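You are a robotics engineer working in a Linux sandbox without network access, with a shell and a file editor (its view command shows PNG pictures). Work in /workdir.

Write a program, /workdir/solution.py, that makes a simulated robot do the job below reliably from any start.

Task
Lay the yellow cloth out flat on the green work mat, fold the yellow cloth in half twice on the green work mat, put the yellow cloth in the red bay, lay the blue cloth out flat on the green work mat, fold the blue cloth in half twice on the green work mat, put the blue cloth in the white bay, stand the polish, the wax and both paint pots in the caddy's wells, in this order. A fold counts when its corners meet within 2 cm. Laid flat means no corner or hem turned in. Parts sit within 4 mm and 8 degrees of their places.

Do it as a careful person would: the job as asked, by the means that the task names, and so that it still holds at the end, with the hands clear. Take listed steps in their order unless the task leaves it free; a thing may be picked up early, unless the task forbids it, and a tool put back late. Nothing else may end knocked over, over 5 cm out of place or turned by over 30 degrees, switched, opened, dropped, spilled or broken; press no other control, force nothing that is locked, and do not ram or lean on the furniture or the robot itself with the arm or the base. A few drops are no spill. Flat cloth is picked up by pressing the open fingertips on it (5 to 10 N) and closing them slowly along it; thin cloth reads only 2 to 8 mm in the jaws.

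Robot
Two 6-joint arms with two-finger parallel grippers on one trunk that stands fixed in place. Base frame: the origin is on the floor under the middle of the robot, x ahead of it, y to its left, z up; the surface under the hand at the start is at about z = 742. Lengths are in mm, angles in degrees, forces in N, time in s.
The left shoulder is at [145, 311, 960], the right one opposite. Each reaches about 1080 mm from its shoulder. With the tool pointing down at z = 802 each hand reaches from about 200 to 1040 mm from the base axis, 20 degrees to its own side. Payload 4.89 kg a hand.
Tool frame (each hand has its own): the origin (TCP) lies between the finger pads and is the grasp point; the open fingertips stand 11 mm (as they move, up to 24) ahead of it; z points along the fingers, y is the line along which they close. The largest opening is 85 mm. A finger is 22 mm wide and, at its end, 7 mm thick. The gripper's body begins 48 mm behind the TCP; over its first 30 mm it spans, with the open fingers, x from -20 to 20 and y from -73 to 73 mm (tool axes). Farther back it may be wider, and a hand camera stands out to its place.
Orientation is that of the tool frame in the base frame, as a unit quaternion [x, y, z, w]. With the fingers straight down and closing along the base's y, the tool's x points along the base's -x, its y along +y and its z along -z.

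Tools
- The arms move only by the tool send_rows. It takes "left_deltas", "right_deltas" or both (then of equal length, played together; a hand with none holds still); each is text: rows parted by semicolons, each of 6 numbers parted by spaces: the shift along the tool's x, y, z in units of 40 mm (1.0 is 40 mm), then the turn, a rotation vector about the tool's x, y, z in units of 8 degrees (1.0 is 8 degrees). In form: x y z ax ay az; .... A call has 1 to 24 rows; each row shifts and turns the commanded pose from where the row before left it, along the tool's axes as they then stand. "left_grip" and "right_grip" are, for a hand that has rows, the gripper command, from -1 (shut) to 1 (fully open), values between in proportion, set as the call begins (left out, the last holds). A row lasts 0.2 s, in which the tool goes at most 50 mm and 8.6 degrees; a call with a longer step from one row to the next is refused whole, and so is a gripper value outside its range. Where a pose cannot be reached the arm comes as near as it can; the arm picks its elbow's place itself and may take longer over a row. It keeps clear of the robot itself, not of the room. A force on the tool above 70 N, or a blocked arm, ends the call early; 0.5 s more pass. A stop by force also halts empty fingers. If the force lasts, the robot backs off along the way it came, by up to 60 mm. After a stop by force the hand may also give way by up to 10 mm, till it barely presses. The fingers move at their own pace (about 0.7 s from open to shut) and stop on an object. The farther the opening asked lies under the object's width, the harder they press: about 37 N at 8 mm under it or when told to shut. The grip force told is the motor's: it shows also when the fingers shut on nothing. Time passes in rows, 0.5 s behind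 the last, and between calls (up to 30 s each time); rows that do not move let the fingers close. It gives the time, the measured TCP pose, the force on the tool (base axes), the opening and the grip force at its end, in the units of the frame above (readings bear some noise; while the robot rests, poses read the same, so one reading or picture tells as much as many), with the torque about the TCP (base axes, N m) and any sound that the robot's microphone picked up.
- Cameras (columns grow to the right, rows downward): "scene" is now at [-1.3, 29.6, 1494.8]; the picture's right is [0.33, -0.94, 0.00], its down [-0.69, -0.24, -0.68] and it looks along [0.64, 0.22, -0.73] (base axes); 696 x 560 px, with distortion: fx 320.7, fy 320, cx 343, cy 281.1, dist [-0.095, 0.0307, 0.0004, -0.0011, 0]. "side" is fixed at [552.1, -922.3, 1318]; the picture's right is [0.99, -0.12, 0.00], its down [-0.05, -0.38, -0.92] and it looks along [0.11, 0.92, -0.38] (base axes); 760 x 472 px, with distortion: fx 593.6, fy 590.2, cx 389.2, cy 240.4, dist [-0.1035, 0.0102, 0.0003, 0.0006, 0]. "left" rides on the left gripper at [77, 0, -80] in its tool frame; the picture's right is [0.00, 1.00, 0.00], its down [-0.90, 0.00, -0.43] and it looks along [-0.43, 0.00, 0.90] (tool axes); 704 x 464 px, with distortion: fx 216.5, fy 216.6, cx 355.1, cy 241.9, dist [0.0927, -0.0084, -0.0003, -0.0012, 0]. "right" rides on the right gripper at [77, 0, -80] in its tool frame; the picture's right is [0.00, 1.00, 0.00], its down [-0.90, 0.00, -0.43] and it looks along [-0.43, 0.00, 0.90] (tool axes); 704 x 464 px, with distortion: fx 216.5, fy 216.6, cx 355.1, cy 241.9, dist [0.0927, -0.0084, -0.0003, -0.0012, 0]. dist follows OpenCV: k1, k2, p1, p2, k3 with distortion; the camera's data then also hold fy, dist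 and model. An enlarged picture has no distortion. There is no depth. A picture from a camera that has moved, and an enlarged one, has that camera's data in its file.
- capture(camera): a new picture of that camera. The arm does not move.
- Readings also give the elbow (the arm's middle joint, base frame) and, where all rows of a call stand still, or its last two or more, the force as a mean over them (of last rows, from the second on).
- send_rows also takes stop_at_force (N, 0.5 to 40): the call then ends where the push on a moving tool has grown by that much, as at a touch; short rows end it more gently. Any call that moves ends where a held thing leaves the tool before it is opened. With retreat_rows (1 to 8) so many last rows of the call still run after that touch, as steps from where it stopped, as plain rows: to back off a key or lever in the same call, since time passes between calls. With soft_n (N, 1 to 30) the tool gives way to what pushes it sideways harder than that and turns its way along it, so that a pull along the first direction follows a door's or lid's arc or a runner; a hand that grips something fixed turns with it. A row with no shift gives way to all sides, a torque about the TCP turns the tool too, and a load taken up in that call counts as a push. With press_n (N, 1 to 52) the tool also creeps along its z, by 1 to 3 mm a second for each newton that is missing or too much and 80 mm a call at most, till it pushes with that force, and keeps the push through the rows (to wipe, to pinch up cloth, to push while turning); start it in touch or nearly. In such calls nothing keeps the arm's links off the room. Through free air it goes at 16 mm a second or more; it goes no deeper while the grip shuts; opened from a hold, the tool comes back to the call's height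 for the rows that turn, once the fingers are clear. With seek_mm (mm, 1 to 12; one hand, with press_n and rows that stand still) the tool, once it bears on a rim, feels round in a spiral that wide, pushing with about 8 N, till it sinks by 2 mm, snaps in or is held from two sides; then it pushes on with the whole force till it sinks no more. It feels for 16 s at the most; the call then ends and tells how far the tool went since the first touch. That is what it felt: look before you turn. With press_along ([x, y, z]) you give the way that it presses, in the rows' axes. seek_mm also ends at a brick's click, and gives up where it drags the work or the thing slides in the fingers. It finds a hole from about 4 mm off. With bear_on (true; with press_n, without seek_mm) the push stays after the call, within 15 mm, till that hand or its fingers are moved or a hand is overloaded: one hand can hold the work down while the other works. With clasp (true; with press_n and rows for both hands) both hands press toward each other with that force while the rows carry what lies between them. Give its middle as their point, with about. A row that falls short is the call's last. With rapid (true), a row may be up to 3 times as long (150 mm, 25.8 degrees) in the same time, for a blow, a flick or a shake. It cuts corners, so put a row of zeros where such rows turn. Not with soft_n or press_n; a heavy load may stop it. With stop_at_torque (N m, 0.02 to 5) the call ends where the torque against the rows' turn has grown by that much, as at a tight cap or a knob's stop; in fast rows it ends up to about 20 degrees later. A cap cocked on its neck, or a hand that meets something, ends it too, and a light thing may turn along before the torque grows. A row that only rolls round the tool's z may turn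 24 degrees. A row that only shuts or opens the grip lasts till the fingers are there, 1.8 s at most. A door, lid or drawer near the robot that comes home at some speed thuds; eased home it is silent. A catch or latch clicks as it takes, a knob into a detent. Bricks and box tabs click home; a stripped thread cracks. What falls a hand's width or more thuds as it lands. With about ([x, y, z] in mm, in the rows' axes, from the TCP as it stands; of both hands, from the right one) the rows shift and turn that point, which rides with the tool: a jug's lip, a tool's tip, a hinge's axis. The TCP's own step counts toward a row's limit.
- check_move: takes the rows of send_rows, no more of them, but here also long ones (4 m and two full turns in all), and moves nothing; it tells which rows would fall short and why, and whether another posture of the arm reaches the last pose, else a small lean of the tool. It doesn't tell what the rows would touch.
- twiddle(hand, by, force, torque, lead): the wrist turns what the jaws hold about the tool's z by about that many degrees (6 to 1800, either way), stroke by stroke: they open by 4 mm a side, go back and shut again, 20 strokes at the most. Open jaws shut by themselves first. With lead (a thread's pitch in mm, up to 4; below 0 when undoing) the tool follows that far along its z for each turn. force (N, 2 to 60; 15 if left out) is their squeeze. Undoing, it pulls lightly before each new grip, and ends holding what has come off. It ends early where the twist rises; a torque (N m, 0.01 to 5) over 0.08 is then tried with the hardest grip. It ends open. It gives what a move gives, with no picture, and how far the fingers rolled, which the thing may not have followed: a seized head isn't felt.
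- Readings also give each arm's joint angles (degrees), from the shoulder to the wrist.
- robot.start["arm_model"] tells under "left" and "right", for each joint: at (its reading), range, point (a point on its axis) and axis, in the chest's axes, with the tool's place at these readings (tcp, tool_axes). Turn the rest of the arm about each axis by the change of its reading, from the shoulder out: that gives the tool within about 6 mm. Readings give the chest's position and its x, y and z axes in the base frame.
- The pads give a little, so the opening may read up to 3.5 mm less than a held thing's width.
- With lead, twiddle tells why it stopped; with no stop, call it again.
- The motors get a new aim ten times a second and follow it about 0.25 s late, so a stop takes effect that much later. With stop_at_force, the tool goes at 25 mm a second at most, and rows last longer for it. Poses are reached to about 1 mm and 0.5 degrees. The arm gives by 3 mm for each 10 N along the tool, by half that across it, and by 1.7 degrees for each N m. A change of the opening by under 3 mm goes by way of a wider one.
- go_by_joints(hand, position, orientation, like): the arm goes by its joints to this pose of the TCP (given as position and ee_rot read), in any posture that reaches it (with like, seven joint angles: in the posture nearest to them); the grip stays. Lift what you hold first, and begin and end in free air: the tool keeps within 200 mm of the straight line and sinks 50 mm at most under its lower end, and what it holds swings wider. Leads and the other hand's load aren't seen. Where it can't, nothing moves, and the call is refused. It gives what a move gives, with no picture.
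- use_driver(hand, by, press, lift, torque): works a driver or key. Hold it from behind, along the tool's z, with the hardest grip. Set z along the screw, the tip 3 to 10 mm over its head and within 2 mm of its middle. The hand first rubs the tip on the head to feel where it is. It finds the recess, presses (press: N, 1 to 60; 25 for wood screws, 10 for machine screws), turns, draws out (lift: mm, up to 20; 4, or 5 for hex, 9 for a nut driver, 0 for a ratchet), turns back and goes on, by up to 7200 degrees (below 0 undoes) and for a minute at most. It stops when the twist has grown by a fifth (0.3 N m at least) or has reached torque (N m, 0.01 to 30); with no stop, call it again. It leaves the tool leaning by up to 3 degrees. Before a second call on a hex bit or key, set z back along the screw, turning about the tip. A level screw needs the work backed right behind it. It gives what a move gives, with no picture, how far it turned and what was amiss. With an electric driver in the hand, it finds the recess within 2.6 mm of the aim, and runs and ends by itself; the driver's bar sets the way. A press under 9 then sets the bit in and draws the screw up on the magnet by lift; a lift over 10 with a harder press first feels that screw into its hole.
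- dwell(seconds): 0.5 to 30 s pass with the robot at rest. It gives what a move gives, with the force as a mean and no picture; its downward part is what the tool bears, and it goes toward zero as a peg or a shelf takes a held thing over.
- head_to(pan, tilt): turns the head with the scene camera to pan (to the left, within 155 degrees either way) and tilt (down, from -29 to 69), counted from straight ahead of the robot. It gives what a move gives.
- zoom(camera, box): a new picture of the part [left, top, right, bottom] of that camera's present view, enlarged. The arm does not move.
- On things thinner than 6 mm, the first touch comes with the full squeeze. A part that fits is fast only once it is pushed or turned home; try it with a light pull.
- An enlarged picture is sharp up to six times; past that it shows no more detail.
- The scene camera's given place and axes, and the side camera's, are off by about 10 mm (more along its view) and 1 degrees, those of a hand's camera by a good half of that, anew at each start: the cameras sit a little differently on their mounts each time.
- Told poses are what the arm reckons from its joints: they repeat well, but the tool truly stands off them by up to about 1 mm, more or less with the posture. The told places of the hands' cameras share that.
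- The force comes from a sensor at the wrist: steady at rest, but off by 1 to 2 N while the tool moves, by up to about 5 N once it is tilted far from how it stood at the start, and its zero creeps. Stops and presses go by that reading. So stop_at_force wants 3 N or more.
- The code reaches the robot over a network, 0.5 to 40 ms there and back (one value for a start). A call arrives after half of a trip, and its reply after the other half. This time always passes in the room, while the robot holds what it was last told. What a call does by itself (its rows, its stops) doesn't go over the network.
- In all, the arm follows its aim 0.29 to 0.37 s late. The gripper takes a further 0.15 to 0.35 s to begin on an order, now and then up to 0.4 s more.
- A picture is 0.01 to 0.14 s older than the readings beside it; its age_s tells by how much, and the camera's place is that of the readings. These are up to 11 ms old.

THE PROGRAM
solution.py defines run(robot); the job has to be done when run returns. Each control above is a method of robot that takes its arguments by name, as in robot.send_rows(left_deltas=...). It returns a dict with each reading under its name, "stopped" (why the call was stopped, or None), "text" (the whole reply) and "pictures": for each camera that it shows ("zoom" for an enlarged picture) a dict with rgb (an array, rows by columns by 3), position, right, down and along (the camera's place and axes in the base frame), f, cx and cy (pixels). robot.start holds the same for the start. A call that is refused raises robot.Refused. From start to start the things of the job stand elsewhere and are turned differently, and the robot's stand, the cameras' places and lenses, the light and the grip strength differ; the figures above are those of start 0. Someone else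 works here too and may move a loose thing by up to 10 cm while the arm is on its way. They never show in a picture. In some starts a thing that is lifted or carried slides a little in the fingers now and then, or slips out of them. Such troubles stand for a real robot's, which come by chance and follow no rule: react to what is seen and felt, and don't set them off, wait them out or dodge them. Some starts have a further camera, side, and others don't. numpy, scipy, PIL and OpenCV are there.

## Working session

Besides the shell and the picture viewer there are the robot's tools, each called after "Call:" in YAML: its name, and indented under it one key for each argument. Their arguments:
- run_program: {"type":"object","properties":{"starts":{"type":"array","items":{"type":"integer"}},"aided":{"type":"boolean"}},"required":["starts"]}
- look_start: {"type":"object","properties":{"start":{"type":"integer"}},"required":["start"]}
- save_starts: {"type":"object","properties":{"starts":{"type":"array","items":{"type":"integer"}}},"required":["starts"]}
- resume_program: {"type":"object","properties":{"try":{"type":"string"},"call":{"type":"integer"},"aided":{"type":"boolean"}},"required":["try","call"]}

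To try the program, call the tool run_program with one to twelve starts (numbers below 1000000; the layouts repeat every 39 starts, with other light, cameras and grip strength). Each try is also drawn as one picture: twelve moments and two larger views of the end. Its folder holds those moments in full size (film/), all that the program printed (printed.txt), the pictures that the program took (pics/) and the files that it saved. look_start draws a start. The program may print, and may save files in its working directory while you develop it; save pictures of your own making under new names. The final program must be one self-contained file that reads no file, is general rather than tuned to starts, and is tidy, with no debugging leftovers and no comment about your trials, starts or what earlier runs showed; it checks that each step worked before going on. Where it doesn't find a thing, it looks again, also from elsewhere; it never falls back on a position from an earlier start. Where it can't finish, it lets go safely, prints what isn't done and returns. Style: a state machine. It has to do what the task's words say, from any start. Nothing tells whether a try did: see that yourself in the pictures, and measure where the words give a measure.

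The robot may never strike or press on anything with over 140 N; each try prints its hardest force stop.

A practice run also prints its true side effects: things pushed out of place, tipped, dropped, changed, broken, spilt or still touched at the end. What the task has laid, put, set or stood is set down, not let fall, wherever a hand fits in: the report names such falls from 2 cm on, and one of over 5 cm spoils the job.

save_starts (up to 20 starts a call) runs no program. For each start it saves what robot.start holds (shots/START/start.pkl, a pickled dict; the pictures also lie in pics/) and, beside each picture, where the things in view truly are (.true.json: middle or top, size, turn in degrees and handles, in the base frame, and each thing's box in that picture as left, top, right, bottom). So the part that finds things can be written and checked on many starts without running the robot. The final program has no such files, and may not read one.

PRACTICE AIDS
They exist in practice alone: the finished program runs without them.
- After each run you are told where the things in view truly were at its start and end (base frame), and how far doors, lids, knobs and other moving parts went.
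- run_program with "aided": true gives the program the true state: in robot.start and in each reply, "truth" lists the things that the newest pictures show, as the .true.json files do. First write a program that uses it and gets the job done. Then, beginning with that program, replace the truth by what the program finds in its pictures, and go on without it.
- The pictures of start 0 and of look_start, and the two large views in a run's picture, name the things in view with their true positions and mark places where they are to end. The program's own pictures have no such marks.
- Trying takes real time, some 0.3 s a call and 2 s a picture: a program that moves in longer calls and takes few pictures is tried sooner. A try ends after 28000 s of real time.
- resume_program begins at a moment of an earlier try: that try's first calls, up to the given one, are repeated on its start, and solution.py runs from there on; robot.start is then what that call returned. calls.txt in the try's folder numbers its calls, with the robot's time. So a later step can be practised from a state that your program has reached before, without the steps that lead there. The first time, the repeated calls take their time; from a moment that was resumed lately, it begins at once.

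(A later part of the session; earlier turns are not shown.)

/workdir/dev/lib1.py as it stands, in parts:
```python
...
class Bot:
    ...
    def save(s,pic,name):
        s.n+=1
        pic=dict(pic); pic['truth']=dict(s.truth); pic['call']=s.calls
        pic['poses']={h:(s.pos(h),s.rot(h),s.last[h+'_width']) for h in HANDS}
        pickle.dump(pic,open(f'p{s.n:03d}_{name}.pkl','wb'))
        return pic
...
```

View /tmp/s26.png

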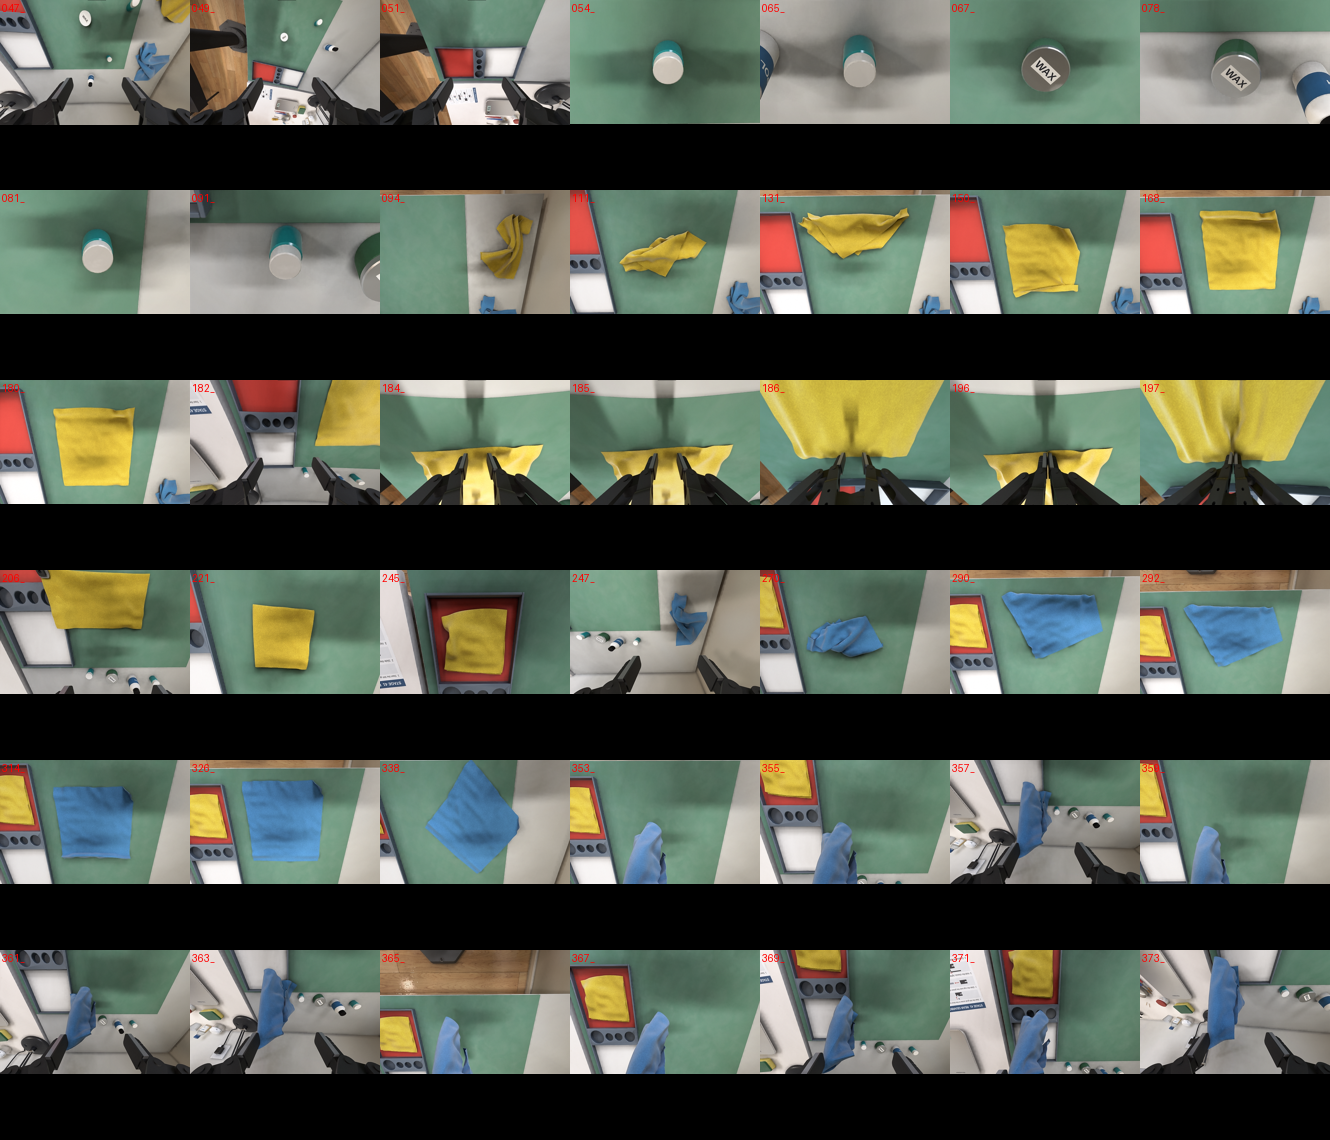

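View /tmp/s22.png

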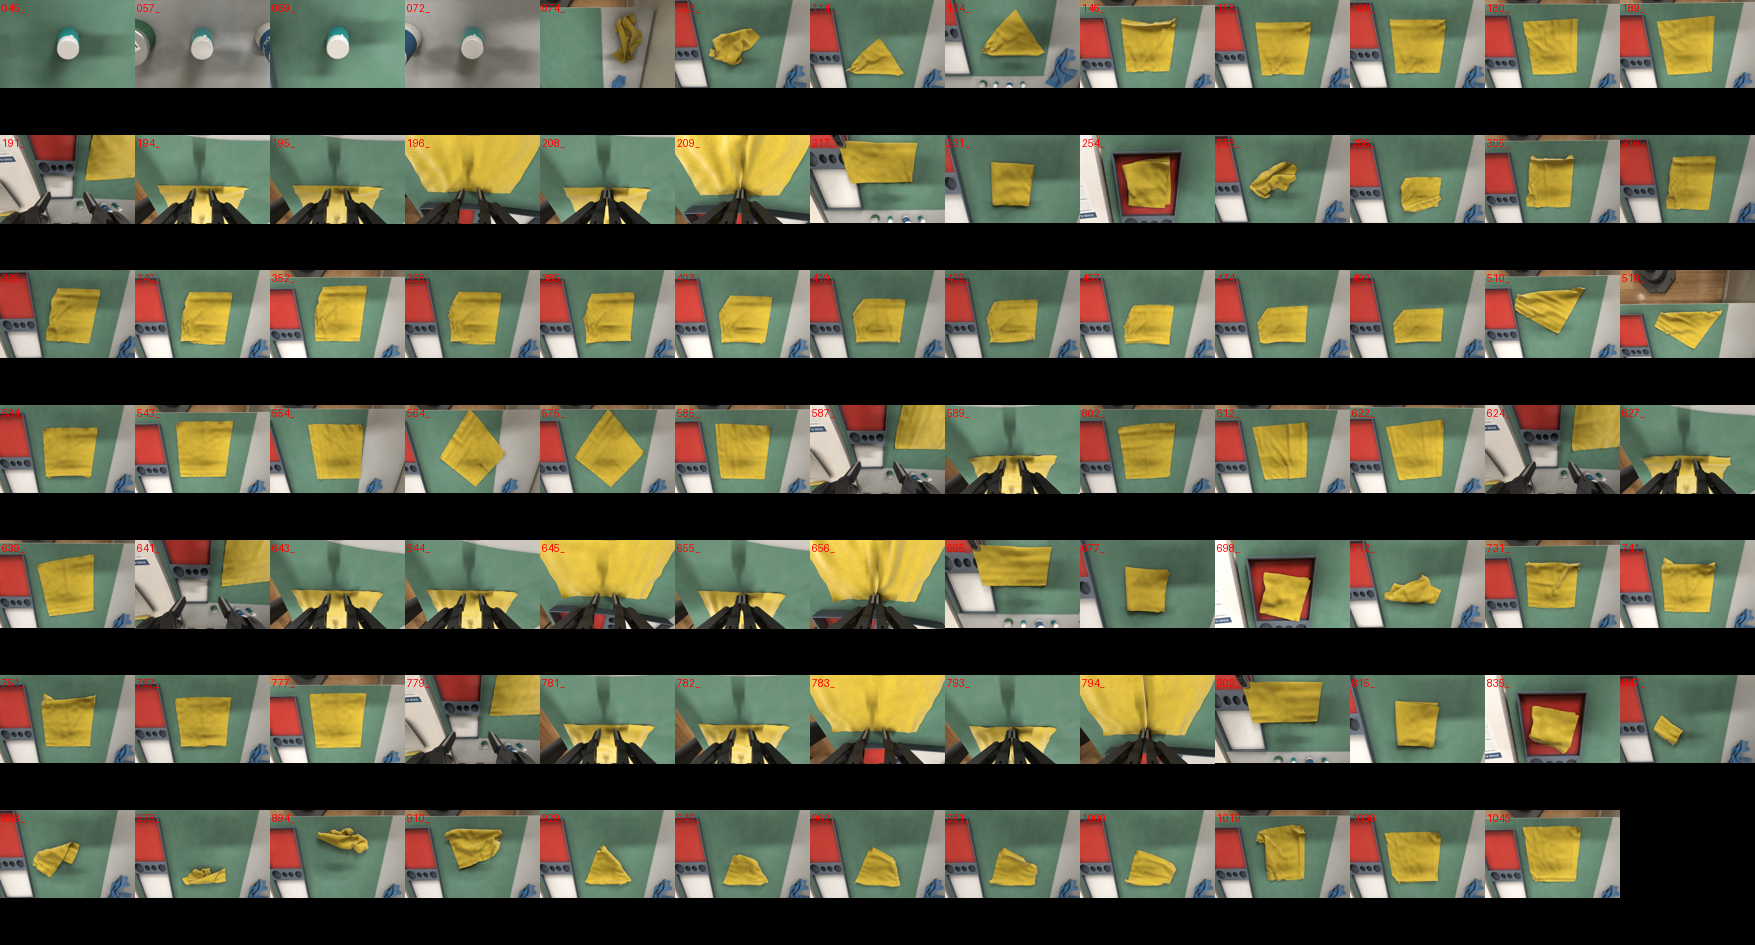

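```bash
cd /workdir; ls runs/103_start2026/film runs/103_start2026/pics | tail -60 | tr '\n' ' '; sed -n '71,128p;174,199p;1143,1153p' solution.py; grep -n "^CLEAR\|^LANE_Y\|CLEAR *=" solution.py; cat dev/mock.py
```

```text
150_zoom.json 150_zoom.png 168_zoom.json 168_zoom.png 180_zoom.json 180_zoom.png 182_left.json 182_left.png 184_left.json 184_left.png 185_left.json 185_left.png 186_right.json 186_right.png 196_left.json 196_left.png 197_right.json 197_right.png 206_zoom.json 206_zoom.png 221_zoom.json 221_zoom.png 245_zoom.json 245_zoom.png 247_zoom.json 247_zoom.png 270_zoom.json 270_zoom.png 290_zoom.json 290_zoom.png 292_zoom.json 292_zoom.png 314_zoom.json 314_zoom.png 326_zoom.json 326_zoom.png 338_zoom.json 338_zoom.png 353_zoom.json 353_zoom.png 355_zoom.json 355_zoom.png 357_zoom.json 357_zoom.png 359_zoom.json 359_zoom.png 361_zoom.json 361_zoom.png 363_zoom.json 363_zoom.png 365_zoom.json 365_zoom.png 367_zoom.json 367_zoom.png 369_zoom.json 369_zoom.png 371_zoom.json 371_zoom.png 373_zoom.json 373_zoom.png def pose(xy, height, yaw=0.0, pitch=0.0, roll=0.0):
    """A hand's pose: the place of the shut fingertips, their height over the mat, and angles.

    At yaw 0 the fingers close along y and the camera is on the robot's side. Pitch swings the
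    fingertips forward about the closing line, roll swings them to the left along it.
    """
    return np.array([xy[0], xy[1], height, yaw, pitch, roll], float)


def raised(p, by):
    return p + np.array([0, 0, by, 0, 0, 0])


def shifted(p, by):
    return p + np.array([by[0], by[1], 0, 0, 0, 0])


RIGHT_REST = pose([400, -400], 200, 60)
DOWNWARD = np.diag([-1.0, 1.0, -1.0])
HAND_BALLS = np.array([[0, 0, 8, 25], [0, 0, -30, 48], [0, 0, -70, 62], [0, 0, -130, 48], [0, 0, -185, 50],
                       [0, 0, -242, 65], [77, 0, -80, 35]], float)      # in the tool's axes, with radius


def tool_frame(p):
    """The TCP and the tool's axes for a pose."""
    axes = Rotation.from_euler("ZYX", [p[3], -p[4], p[5]], degrees=True).as_matrix() @ DOWNWARD
    return at_height(p[:2], p[2]) - TIP * axes[:, 2], axes


def tilted(p, lean):
    """The pose with the fingertips swung toward a plane direction, by its length in degrees."""
    turn = Rotation.from_rotvec([lean[1], -lean[0], 0], degrees=True).as_matrix()
    yaw, nod, roll = Rotation.from_matrix(turn @ tool_frame(p)[1] @ DOWNWARD).as_euler("ZYX", degrees=True)
    return pose(p, p[2], p[3] + wrap(yaw - p[3]), -nod, roll)


def opened(p, opening):
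    """The pose that brings fingertips so far open, which stand farther back, to the place of the shut ones."""
    return p + np.r_[tool_frame(p)[1][:, 2], 0, 0, 0] * (57 - np.sqrt(57 ** 2 - (opening / 2 - 5) ** 2))


def heel(p):
    """How far the lowest edge of the shut fingertips lies under their middle."""
    return np.abs(tool_frame(p)[1][2, :2]) @ [11, 7]


def arm_shape(hand, p):
    """The arm's azimuth, its stretch from shoulder to wrist, and the wrist housing's outer and inner end."""
    side = 1 if hand == LEFT else -1
    shoulder = np.array([60.0, 420.0 * side, 960.0])
    tcp, axes = tool_frame(p)
    wrist = tcp - 242 * axes[:, 2] - shoulder
    azimuth = bearing(wrist) + side * np.degrees(np.arcsin(134 / max(norm(wrist[:2]), 134)))
    lateral = np.append(heading(azimuth + 90), 0)
    housing = wrist + 134 * side * lateral - 100 * unit(np.cross(axes[:, 2], lateral))
    return azimuth, norm(housing), shoulder + housing, shoulder + housing - 134 * side * lateral


    def reaches(self, hand, p, spare=0):
        """Whether the arm gets to the pose, with wrist, fingers and camera clear of the wall."""
        azimuth, stretch, housing, _ = arm_shape(hand, p)
        tcp, axes = tool_frame(p)
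        outermost = max(housing[1] + 75, (tcp + axes @ [90, 0, -90])[1] + 40,
                        (tcp - 242 * axes[:, 2])[1] + 70, tcp[1] + 80)
        untwisted = np.cross(axes[:, 2], np.append(heading(azimuth - 90), 0))
        twist = p[3] - azimuth + wrap(bearing(untwisted @ axes) - p[3] + azimuth)
        return 150 < stretch < 805 - spare and abs(twist) < 170 and outermost < self.wall_y

    def leaned(self, hand, p, spare=0):
        """The pose, with the tool leaning as far from or toward the arm's base as reach needs."""
        radial = np.r_[0, 0, 0, 0, heading(arm_shape(hand, p)[0] - p[3])]
        for lean in sorted(range(-44, 45, 4), key=abs):
            if self.reaches(hand, p + lean * radial, spare):
                return p + lean * radial
        return self.leaned(hand, p, spare - 10) if spare > 0 else None

    def pitched(self, hand, poses, most=32):
        """The poses with the least common pitch that brings them all within reach."""
        for pitch in sorted(range(-most, most + 1, 4), key=abs):
            tried = [p + [0, 0, 0, 0, pitch, 0] for p in poses]
            if all(self.reaches(hand, p) for p in tried):
                return tried
        return None

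    def trail(self, grip, vertex):
        """Lifts the cloth by one point till it hangs, and trails it out across the mat."""
        mat = self.bench.mat
        start = Frame(mat.at([-30, 330]), mat.yaw + 7)
        hold = {LEFT: pose([0, 0], 0, np.clip(wrap(grip[3] + 90 - bearing(vertex.inward)), -135, 135))}
        self.pick_up({LEFT: grip}, start.at([0, -225]))
        self.carry([{LEFT: pose(grip[:2] + share * (start.centre - grip[:2]), height, grip[3]), "step": step}
                    for share, height, step in ((0.1, 120, 25), (0.6, 370, 35))], rest=0)
        self.carry(laying(hold, start, [0, -1], TRAIL_WAY), step=22)
        self.arms.withdraw([LEFT])

22:CLEAR = 115.0                   # fingertips so high pass over all that stands on the table
955:LANE_Y = 80.0                   # the middle of the strip of the mat on which cloths are laid
exec(open('/workdir/dev/sol.py').read())
DBG=lambda *a:None; TIPS=lambda *a:None; SPY=[type('S',(),{})()]
class MA(Arms):
    def __init__(s,m): s.wall_y=m[1]+545; s.aims={LEFT:pose([m[0],m[1]+100],300),RIGHT:pose([430,m[1]-420],200,50)}; s.rec=[]; s.readings={'time_s':0}; s.rapid=[]
    def width(s,h): return 2.0
    def force(s,h): return np.array([0,0,np.clip(6*(2.5-s.aims[h][2]),0,6)])
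    def pose(s,h): return s.aims[h].copy()
    def _send(s,tracks,opening,options):
        if options.get('rapid'):
            r=np.array([[x.split() for x in t.split(';')] for t in Arms._deltas(tracks).values()],float); s.rapid.append((r.shape[1],round(np.linalg.norm(r[...,:3],axis=-1).max()*40),round(np.linalg.norm(r[...,3:],axis=-1).max()*8)))
        for i in range(1,len(next(iter(tracks.values())))):
            s.aims.update({h:t[i] for h,t in tracks.items()}); s.rec.append(dict(s.aims))
    def rep(s):
        R=s.rec; s.rec=[]; W=lambda p:(tool_frame(p)[0]-242*tool_frame(p)[1][:,2])
        return f"n{len(R)} gap {min(hand_gap(r) for r in R):.0f} bad {[sum(not s.reaches(h,r[h]) for r in R) for h in HANDS]} st {[round(max(arm_shape(h,r[h])[1] for r in R)) for h in HANDS]} wx {min(W(r[RIGHT])[0] for r in R):.0f}"
def world(m):
    A=MA(m); B=Bench.__new__(Bench); B.arms=A; B.mat=Frame(m); B.caddy=Frame(np.add(m,CADDY_OFFSET)); B.supplies=[]; return A,B
def rect(c,half,yaw=0):
    k=Frame(c,yaw).at(SQUARE*half); return Outline(np.vstack([np.linspace(a,b,int(norm(b-a)),endpoint=False) for a,b in zip(k,np.roll(k,-1,0))]))
MATS=[(490,95),(490,195),(490,295),(540,145),(540,245),(590,195),(640,45),(640,195),(640,245),(690,195),(740,145)]
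```

```bash
cd /workdir; cat > /tmp/sheet2.py <<'E'
import glob
from PIL import Image, ImageDraw
rows=[]
for run in (2019,2020,2025):
    f=sorted(glob.glob(f'runs/103_start{run}/pics/*_zoom.png'),key=lambda p:int(p.split('/')[-1].split('_')[0]))[8:]
    rows+=[f[i:i+16] for i in range(0,len(f),16)]+[[]]
im=Image.new('RGB',(16*120,len(rows)*80))
for j,r in enumerate(rows):
    for i,p in enumerate(r):
        t=Image.open(p).convert('RGB'); t.thumbnail((120,120)); im.paste(t,(i*120,j*80))
im.save('/tmp/s3.png')
E
timeout 60 python3 /tmp/sheet2.py; sed -n '338,397p;950,1000p;1068,1106p;1172,1190p;1253,1282p' solution.py
```

```text
class Eye:
    """The left hand's camera."""

    def __init__(self, arms):
        self.arms = arms
        self.mount, self.gains = np.zeros(6), None
        self.lens = arms.robot.capture(camera=LEFT)["pictures"][LEFT]
        tcp, axes = tool_frame(arms.pose(LEFT))
        self.seat = {name: axes.T @ self.lens[name] for name in ("right", "down", "along")}
        self.offset = axes.T @ (self.lens["position"] - tcp)

    def whole(self):
        return View(self.arms.robot.capture(camera=LEFT)["pictures"][LEFT], self.mount, self.gains)

    def enlarged(self, centre, half, height=0.0):
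        """An enlarged picture of the level square round the centre."""
        tcp, axes = tool_frame(self.arms.pose(LEFT))
        camera = {**self.lens, **{name: axes @ v for name, v in self.seat.items()},
                  "position": tcp + axes @ self.offset}
        view = View(camera, self.mount, self.gains)
        pixels = view.pixels(at_height(centre + half * SQUARE, height))
        low = np.clip(pixels.min(axis=0), 0, view.size - 40)
        high = np.clip(pixels.max(axis=0), low + 40, view.size)
        reply = self.arms.robot.zoom(camera=LEFT, box=[int(v) for v in (*low, *high)])
        return View(reply["pictures"]["zoom"], self.mount, self.gains)


# ---------------------------------------------------------------- colours

# Each colour's range of hues and its least saturation.
HUES = {"red": (-18, 18, 0.45), "yellow": (38, 80, 0.5), "green": (100, 168, 0.14),
        "greenish": (95, 186, 0.14), "teal": (165, 200, 0.3), "blue": (184, 228, 0.34)}
MAT_COLOUR = np.array([0.74, 1.0, 0.86])


def colour_mask(rgb, colour, strictness=1.0):
    hue, saturation, value = cv2.split(cv2.cvtColor(rgb.astype(np.float32), cv2.COLOR_RGB2HSV))
    low, high, least = HUES[colour]
    return ((hue - low) % 360 < high - low) & (saturation > least * strictness) & (value > 25)


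def colour_gains(rgb):
    """The factors that take a picture's colour cast away, judged by the mat."""
    mat = rgb[colour_mask(rgb, "greenish")]
    seen = np.median(mat, axis=0) if len(mat) > 2000 else MAT_COLOUR
    return MAT_COLOUR * seen[1] / seen


def grid(centre, half, pitch):
    """Plane points round a centre: rows go along x, columns along y."""
    half = np.broadcast_to(half, 2)
    axes = [c + pitch * np.arange(-int(h / pitch), int(h / pitch) + 1) for c, h in zip(centre, half)]
    return np.stack(np.meshgrid(*axes, indexing="ij"), axis=-1)


def largest_patch(mask):
    count, labels, stats, _ = cv2.connectedComponentsWithStats(mask.astype(np.uint8))
    return labels == 1 + stats[1:, cv2.CC_STAT_AREA].argmax() if count > 1 else labels > 0


        raise Setback(f"the {kind.name} does not go into its well")


# ---------------------------------------------------------------- handling a cloth

LANE_Y = 80.0                   # the middle of the strip of the mat on which cloths are laid
HEAPS = {"yellow": (-60, 340), "blue": (140, 340)}      # where to look first, in the mat's frame
OUTWARD = {LEFT: 1, RIGHT: -1}
PINCH = 30.0                    # the fingers' opening before a pinch
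SPLAY = {LEFT: 15.0, RIGHT: 25.0}

# Ways to lay what hangs from the hands: advance, height, and the fingertips' trailing lean.
# The last two are swings, a row to each point: they throw the hem out, so that it lands flat.
TRAIL_WAY = ((0, 370, 0), (30, 330, 0), (110, 285, 0), (210, 200, 0), (340, 50, -15), (370, 20, -15))
SPREAD_WAY = ((265, 285, 0), (155, 290, 0), (45, 282, 0), (155, 225, 0), (180, 95, -8), (245, 42, -15),
              (285, 26, -15), (305, 18, -15))
FOLD_WAY = ((160, 168, 0), (135, 170, 0), (30, 170, 0), (108, 90, 15), (128, 30, 30), (165, 20, 30), (180, 12, 30))
OVERHANG = 21.0                 # so far cloth juts out over a rim without drooping
FLAT_TILT = 48.0                # the hand's lean as it takes cloth from the side
ARCH = (77, 68, 59, 49)         # the openings through which the fingers push up an arch
TAIL = 48.0                     # a trailed square follows the hand like a point so far behind it
TOW_HEIGHTS = ((-41, 40, 135, 170), (46, 54, 54, 48))   # the hand's places along the bay, and its heights there
WRIST_NEAR = 312.0              # a wrist nearer than this meets the trunk


def placed(hold, frame, height, lean=(0, 0)):
    """The poses of hands that stand as the hold ({hand: pose}) says within a frame."""
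    return {h: tilted(pose(frame.at(p[:2]), height, p[3] + frame.yaw, *p[4:]), lean) for h, p in hold.items()}


def laying(hold, start, direction, way):
    """The stations that lay a hanging cloth from a start frame on, along a direction in that frame."""
    ahead, stations = turned(direction, start.yaw), []
    for advance, height, lean in way:
        place = start.centre + advance * ahead
        if ahead[0] < -0.7:
            lean = min(lean, np.degrees((place[0] - WRIST_NEAR) / 266))
        stations.append(placed(hold, Frame(place, start.yaw), height, -lean * ahead))
    return stations


def abreast(span):
    """The hold of two hands side by side, leaning apart where they are close."""
    close = ramp(span, 205, 130)
    return {h: pose([0, side * span / 2], 0, -90 * side, SPLAY[h] * close) for h, side in OUTWARD.items()}


def astride(span):
    """The hold of two hands that close across the line between them."""
    return {h: pose([0, side * span / 2], 0, -90) for h, side in OUTWARD.items()}

    def press(self, grips, force):
        """Sets the fingertips on the cloth and lowers them till they push with that force.

        An arm that is drawn in is stiff, and pushes less.
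        """
        arms = self.arms
        touch = {h: raised(p, 2 + heel(p)) for h, p in grips.items()}
        wanted = {h: np.interp(arm_shape(h, p)[1], [300, 500], [0.7 * force, force]) for h, p in grips.items()}
        arms.follow([{h: raised(p, 9) for h, p in touch.items()}], step=20, rest=4)
        free = {h: arms.force(h)[2] for h in grips}
        arms.follow([touch], step=3, stop_at_force=8, rest=3)
        for _ in range(10):
            lack = {h: wanted[h] - arms.force(h)[2] + free[h] for h in grips if arms.aims[h][2] > touch[h][2] - 9}
            lack = {h: newtons for h, newtons in lack.items() if not -3 < newtons < 1}
            if not lack:
                return
            arms.follow([{h: raised(arms.aims[h], -np.clip(newtons / 3.5, -1, 2.5)) for h, newtons in lack.items()}],
                        rest=3)

    def pinch(self, grips, opening=PINCH):
        """Presses the open fingertips on the cloth under them and closes them along it."""
        arms = self.arms
        for force, least in ((5.5, 1.35), (8.0, 1.0)):
            self.press(grips, force)
            arms.stay(list(grips), opening=0)
            grips = {h: p for h, p in grips.items() if arms.width(h) < least}
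            if not grips:
                return
            arms.follow([{h: raised(p, 25) for h, p in grips.items()}], step=8, opening=opening, rest=0)
        raise Setback("the fingers missed the cloth")

    def pick_up(self, grips, destination):
        """Pinches the cloth in order to lay it anew."""
        self.lifts += 1
        self.arms.travel({h: raised(p, 55) for h, p in grips.items()}, PINCH, rest=0)
        self.pinch(grips)
        self.centre, self.held_at, self.ear = destination, [], None
        self.sense, self.layers, self.turns, self.tried = 0, 1, 0, Counter()

    def grips_at_snag(self, other):
        """Grips on this cloth and the other, to either side of where they touch, if the hands have room there."""
        snag = min(self.outline.rim[::3], key=other.outline.gap)
        left, right = (max(snag + 85 * heading(np.arange(0, 360, 6)).T, key=c.outline.depth) for c in (self, other))
        grips = placed(abreast(norm(left - right)), Frame((left + right) / 2, bearing(left - right) - 90), 0)
        fit = other.outline.gap(snag) < 12 < self.outline.depth(left) and left[1] - right[1] > 90
        room = all(self.arms.reaches(h, p) and self.bench.room_at(p[:2]) for h, p in grips.items())
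        return grips if fit and room and hand_gap(grips) > 15 else None

    def tug_loose(self, grips):
        """Draws two cloths that have snagged apart; if they hold, it slackens them before letting go."""
        arms, lifted = self.arms, {h: raised(p, 40) for h, p in grips.items()}
        self.pick_up(grips, self.centre)
        self.carry([lifted], step=20)
        if arms.move(RIGHT, shifted(lifted[RIGHT], grips[RIGHT] - grips[LEFT]), step=5, stop_at_force=38):
            arms.follow([lifted], step=15)
        arms.follow([{h: raised(arms.aims[h], -22) for h in HANDS}], step=15)
        arms.withdraw(HANDS)

    def leaned(self, ways):
        """The ways ({hand: upright poses}) with the lean that reach needs, if the hands have room for them."""
        def leanings(hand):
            outward = heading(arm_shape(hand, ways[hand][0])[0])
            for lean in sorted(range(-40, 41, 4), key=abs):
                way = [tilted(p, lean * outward) for p in ways[hand]]
                if all(self.arms.reaches(hand, raised(p, up)) and self.bench.room_at(p[:2])
                       for p in way for up in (0, 40)):
                    yield way

        tries = (dict(zip(ways, leaned)) for leaned in itertools.product(*map(leanings, ways)))
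        return next((tried for tried in tries if len(tried) == 1
                     or min(hand_gap(dict(zip(tried, both))) for both in zip(*tried.values())) > 12), None)

    def touch(self, ways, force):
        """Sets the shut fingertips on the cloth where their ways begin; returns the ways that keep the push."""
        ways, arms = self.leaned(ways), self.arms
        if ways is None:
            raise Setback(f"the {self.colour} cloth is out of reach")
        arms.travel({h: raised(way[0], 40) for h, way in ways.items()}, 0, rest=0)
        self.press({h: way[0] for h, way in ways.items()}, force)
        return {h: [raised(p, arms.aims[h][2] + heel(p) - heel(way[0])) for p in way] for h, way in ways.items()}

    def stroke(self, ways):
        """Draws the cloth along the mat with the fingertips, by ways of equal length."""
        ways = self.touch(ways, 3.5)
        stations = [dict(zip(ways, raised(np.array(both), -0.7)), step=7) for both in zip(*ways.values())]
        stations[-1]["rest"] = 3
        self.arms.follow(stations + [{h: raised(way[-1], 30) for h, way in ways.items()}], step=15, rest=0)
```

View /tmp/s3.png

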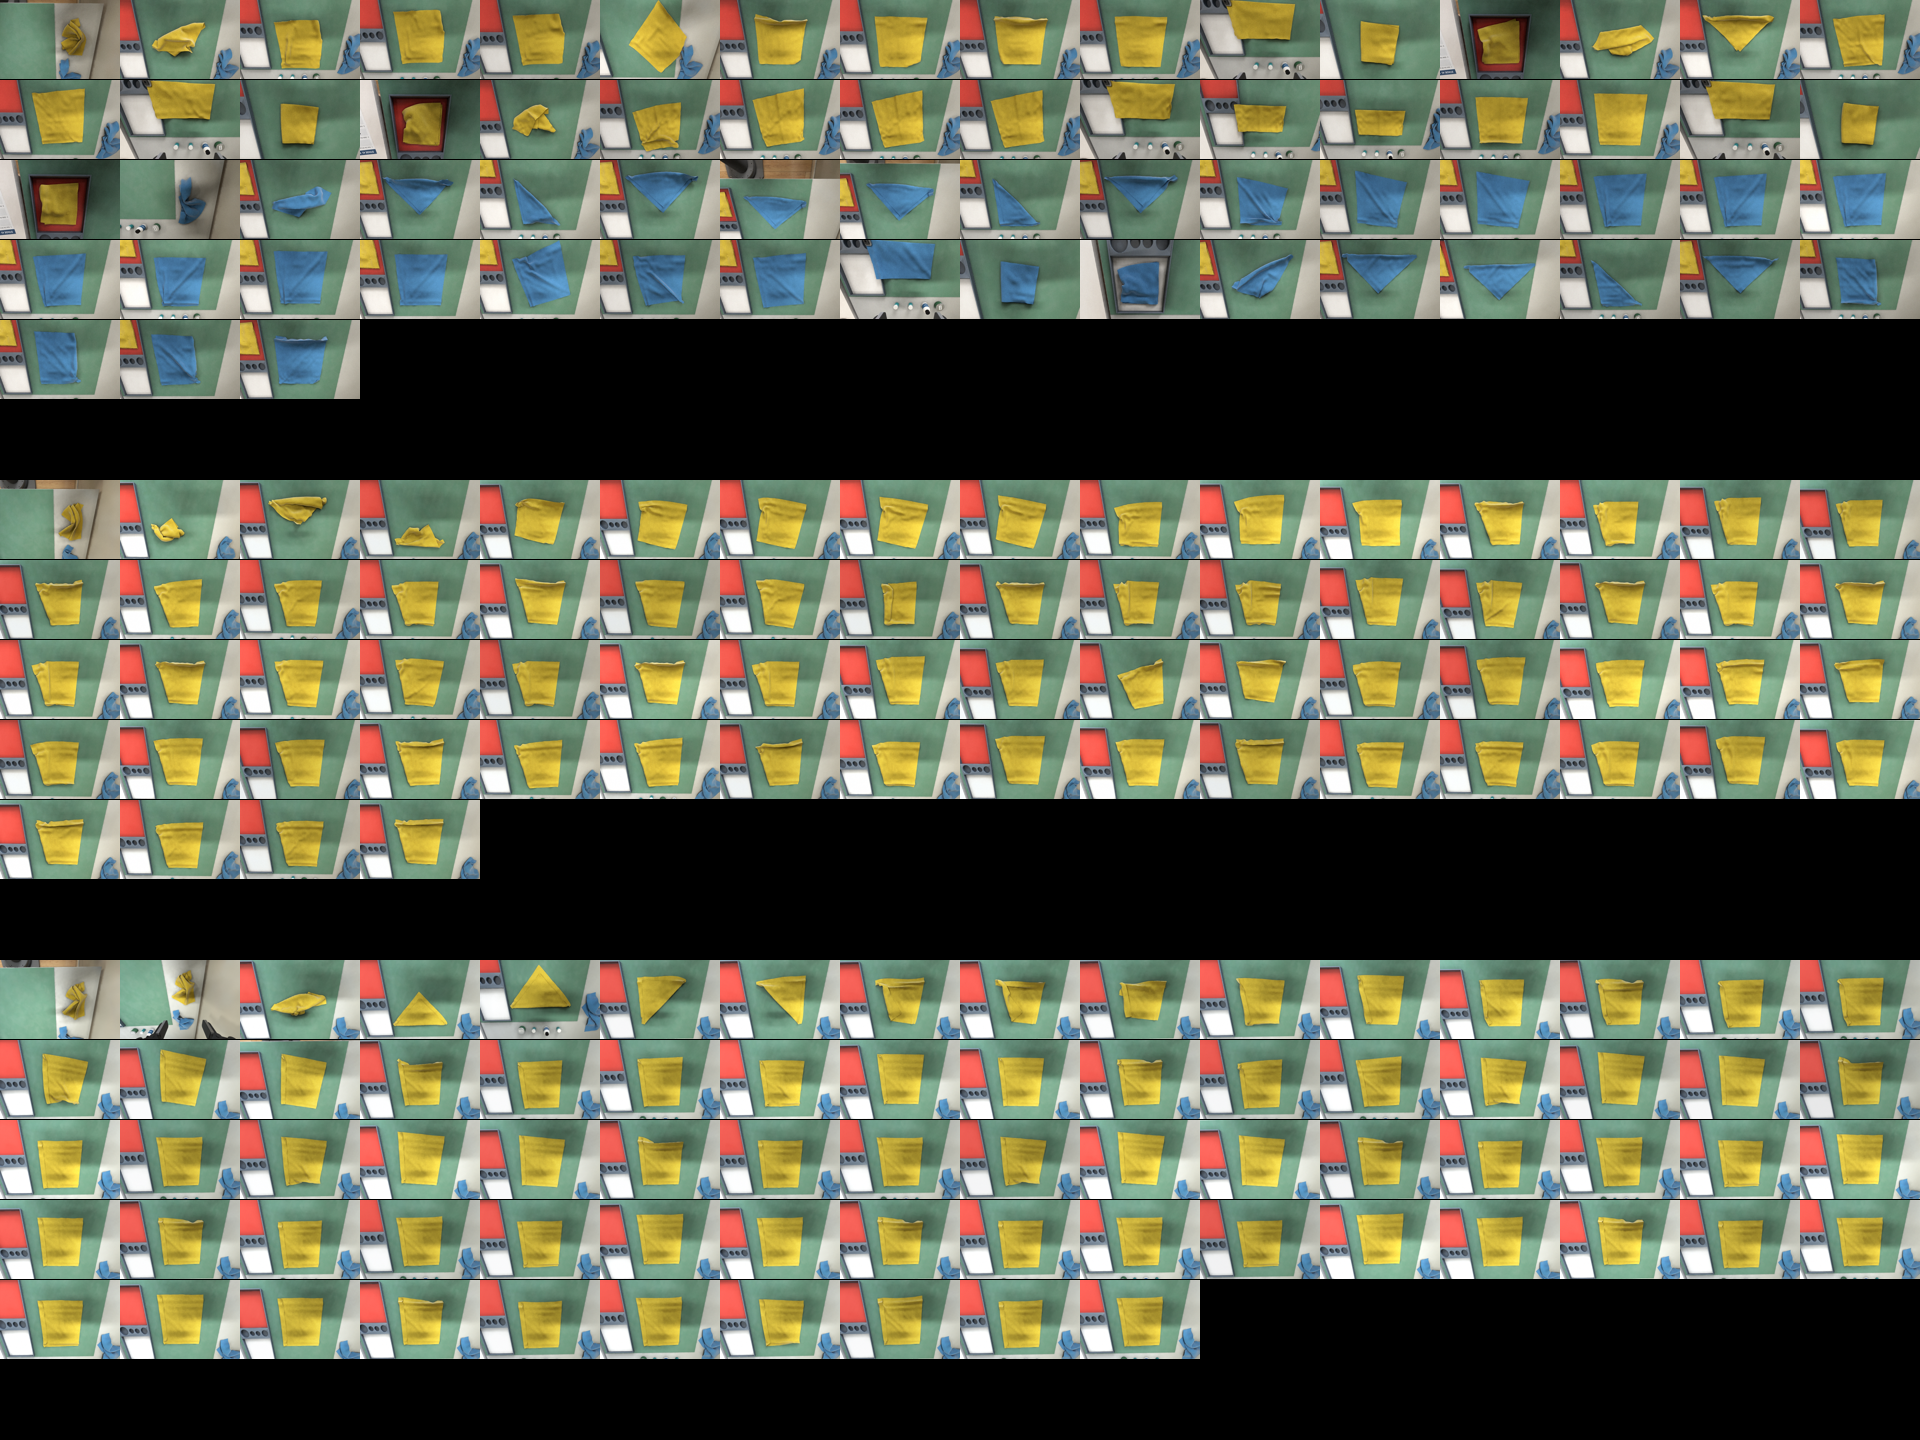

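View /workdir/runs/103_start2026/pics/373_zoom.png

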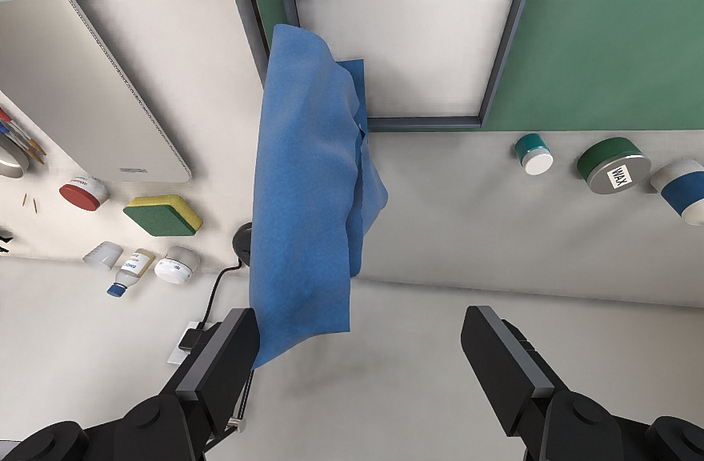

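```bash
cd /workdir; sed -n '1107,1142p;1191,1234p;1319,1333p' solution.py; python3 - <<'E'
import glob
from PIL import Image
im=Image.new('RGB',(1800,800))
for j,run in enumerate((2020,2025)):
    f=sorted(glob.glob(f'runs/103_start{run}/pics/*_zoom.png'),key=lambda p:int(p.split('/')[-1].split('_')[0]))[8:]
    for i,k in enumerate((21,39,62)):
        t=Image.open(f[k]).convert('RGB'); t.thumbnail((600,600)); im.paste(t,(i*600,j*400)); print(f[k])
im.save('/tmp/s4.png')
E
cat runs/103_start2026/pics/373_zoom.json; sed -n '283,303p' solution.py
```

```text
    def grip_at(self, hand, vertex, side, facing):
        """What speaks against pinching at a vertex, along its hem on one side (1 or -1), and the pose for it.

        A pinch leaves a crease. Along a hem that does no harm; across a corner it turns the corner in.
        """
        square, choices = ramp(vertex.angle, 50, 80), []
        place = vertex.place + (34 - 7 * square) * turned(vertex.inward, -16 * side * square)
        yaw = facing + wrap(bearing(vertex.inward) + side * (15 + 30 * square) - facing, 180)
        for turn in range(-20, 21, 10) if self.bench.room_at(place) else ():
            ends = self.arms.pitched(hand, [pose(place, self.bench.level(place) + h, yaw + turn) for h in (0, 60)])
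            if ends is not None:
                ahead = np.clip(ends[0][4], -8, 8) * heading(yaw + turn)
                choices.append(((turn / 25) ** 2 + (ends[0][4] / 50) ** 2,
                                shifted(ends[0], ahead * (ahead @ vertex.inward > 0))))
        return min(choices, key=lambda choice: choice[0], default=(np.inf, None))

    def promise(self, vertex):
        """How likely a vertex is to be one of the cloth's own corners; folds bring them to the far left."""
        x, y = self.outline.frame.offsets(vertex.place)
        return vertex.corner + (self.layers > 1) * (0.6 * np.sign(x) + 0.3 * np.sign(y))

    def choose_point(self):
        """The best grip for the left hand alone (at a likely corner, else anywhere), and its vertex."""
        outline, choices = self.outline, []
        spots = list(outline.vertices)
        for place in outline.rim[::40]:
            inward = unit(outline.frame.centre - place)
            spots += [Vertex(0, place + depth * inward, inward, 0, -0.55 - depth / 100) for depth in (0, 35)]
        for spot, side in itertools.product(spots, (1, -1)):
            cost, grip = self.grip_at(LEFT, spot, side, 0)
            if grip is not None and outline.depth(grip[:2]) > 5:
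                choices.append((self.promise(spot) - cost + self.random.normal(0, 0.1), grip, spot))
        if not choices:
            raise Setback(f"the {self.colour} cloth is out of reach")
        return max(choices, key=lambda choice: choice[0])[1:]

    def choose_pair(self):
        """The best grips for both hands, at best at the ends of a hem that hung free, and the sense to lay in.

        The sense is 1 away from the robot and -1 toward it; the cloth keeps its upper side up.
        """
        outline, choices = self.outline, []
        for right, left in itertools.permutations(outline.vertices, 2):
            span, turn = norm(left.place - right.place), wrap(bearing(left.place - right.place) - 90)
            if span < 150 or not -80 < turn < 100:
                continue
            costs, grips = zip(*(self.grip_at(h, v, np.copysign(1, across(v.inward) @ heading(facing)), facing)
                                 for h, v, facing in ((LEFT, left, turn - 90), (RIGHT, right, turn + 90))))
            hem = ramp(outline.waviness(left, right), 25, 10) * ramp(abs(span - 240), 45, 20)
            again = sum(norm(v.place - place) < 55 for v in (left, right) for place in self.held_at)
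            merit = (sum(self.promise(v) + 1.5 * ramp(v.angle, 150, 100) for v in (left, right)) + 1.5 * hem
                     - min(span, 260) / 170 - 0.5 * left.corner * right.corner * ramp(span, 265, 285)
                     - 0.5 * again ** 2 - sum(costs) - (turn / 150) ** 2 + self.random.normal(0, 0.1))
            if np.isfinite(merit) and hand_gap(dict(zip(HANDS, grips))) > 20:
                sense = -np.copysign(1, (left.inward + right.inward) @ heading(turn))
                choices.append((merit, dict(zip(HANDS, grips)), sense))
        return max(choices, key=lambda choice: choice[0])[1:] if choices else None

    def spread(self, grips, sense):
        """Lifts the cloth by two points, draws it out between them and lays it on the mat."""
        mat = self.bench.mat
        line = grips[LEFT][:2] - grips[RIGHT][:2]
        middle, span, turn = grips[RIGHT][:2] + line / 2, norm(line) - 4, wrap(bearing(line) - 90 - mat.yaw)
        farthest = min(np.clip(790 - mat.centre[0], 140, 205), self.bench.free_depth() - 45)
        nearest = max(WRIST_NEAR + 45 - mat.centre[0], -230)
        start = Frame(mat.at([nearest if sense > 0 else farthest, LANE_Y]), mat.yaw)
        aloft, stations = placed(abreast(span), start, 0), []
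        for share, height in ((0, 40), (0.1, 120), (0.25, 200), (0.5, 265), (0.75, 280), (1, 280)):
            frame = Frame(middle + share * (start.at([SPREAD_WAY[0][0] * sense, 0]) - middle),
                          mat.yaw + (1 - share) * turn)
            stations.append({h: np.r_[p[:3], grips[h][3:] + share * (aloft[h][3:] - grips[h][3:])]
                             for h, p in placed(abreast(span), frame, height).items()} | {"step": 28})
        self.pick_up(grips, start.at([205 * sense, 0]))
        self.carry(stations, rest=3)
        if self.outline.open < 0.85:
            span = self.draw_out(span)
        self.swing(laying(abreast(span), start, [sense, 0], SPREAD_WAY))
        self.held_at, self.sense = [self.arms.aims[h][:2] for h in HANDS], sense
        self.arms.withdraw(HANDS)

    def glide(self, goal):
        """Slides the flat cloth as a whole toward a frame, by a quarter turn at most."""
        start = self.outline.frame
        half = np.clip(goal.yaw - start.yaw, -90, 90) / 2
        way = np.linspace([*start.centre, -half], [*goal.centre, half], int(abs(half) / 7) + 2)
        self.expect(goal.centre - start.centre, 2 * half)
        self.stroke({h: [pose([x, y] + side * 102 * heading(85 + turn), 0, turn - 60 * side) for x, y, turn in way]
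                     for h, side in OUTWARD.items()})

    def home(self):
        """Where the cloth should lie to be folded."""
        mat = self.bench.mat
        return Frame(mat.at([np.clip(560 - mat.centre[0], -50, 40), LANE_Y]), mat.yaw)

    def brink(self):
runs/103_start2020/pics/397_zoom.png
runs/103_start2020/pics/685_zoom.png
runs/103_start2020/pics/1020_zoom.png
runs/103_start2025/pics/388_zoom.png
runs/103_start2025/pics/611_zoom.png
runs/103_start2025/pics/911_zoom.png
{"position": [818.9, -35.0, 1028.1], "right": [0.0699, 0.986, -0.1513], "down": [0.6211, 0.0756, 0.78], "along": [0.7806, -0.1485, -0.6072], "f": 249.4, "cx": 353.2, "cy": 255.3, "age_s": 0.03}class View:
    """A picture with its camera; mount corrects the told place and axes (mm, degrees), gains the colours."""

    def __init__(self, picture, mount=np.zeros(6), gains=None):
        self.picture = picture
        self.place = self.axes = None
        self.focal = np.array([picture["f"], picture.get("fy", picture["f"])])
        self.centre = np.array([picture["cx"], picture["cy"]])
        self.dist = np.asarray(picture.get("dist", np.zeros(5)), float)
        self.gains = colour_gains(picture["rgb"]) if gains is None else gains
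        self.rgb = np.ascontiguousarray(picture["rgb"] * self.gains, np.float32)
        self.size = np.array(self.rgb.shape[1::-1])
        self.mounted(mount)

    def mounted(self, mount):
        """Sets the camera on its mount anew; returns the view."""
        told = np.column_stack([self.picture[name] for name in ("right", "down", "along")])
        self.place = np.asarray(self.picture["position"]) + told @ mount[:3]
        self.axes = told @ Rotation.from_rotvec(mount[3:], degrees=True).as_matrix()
        return self
```

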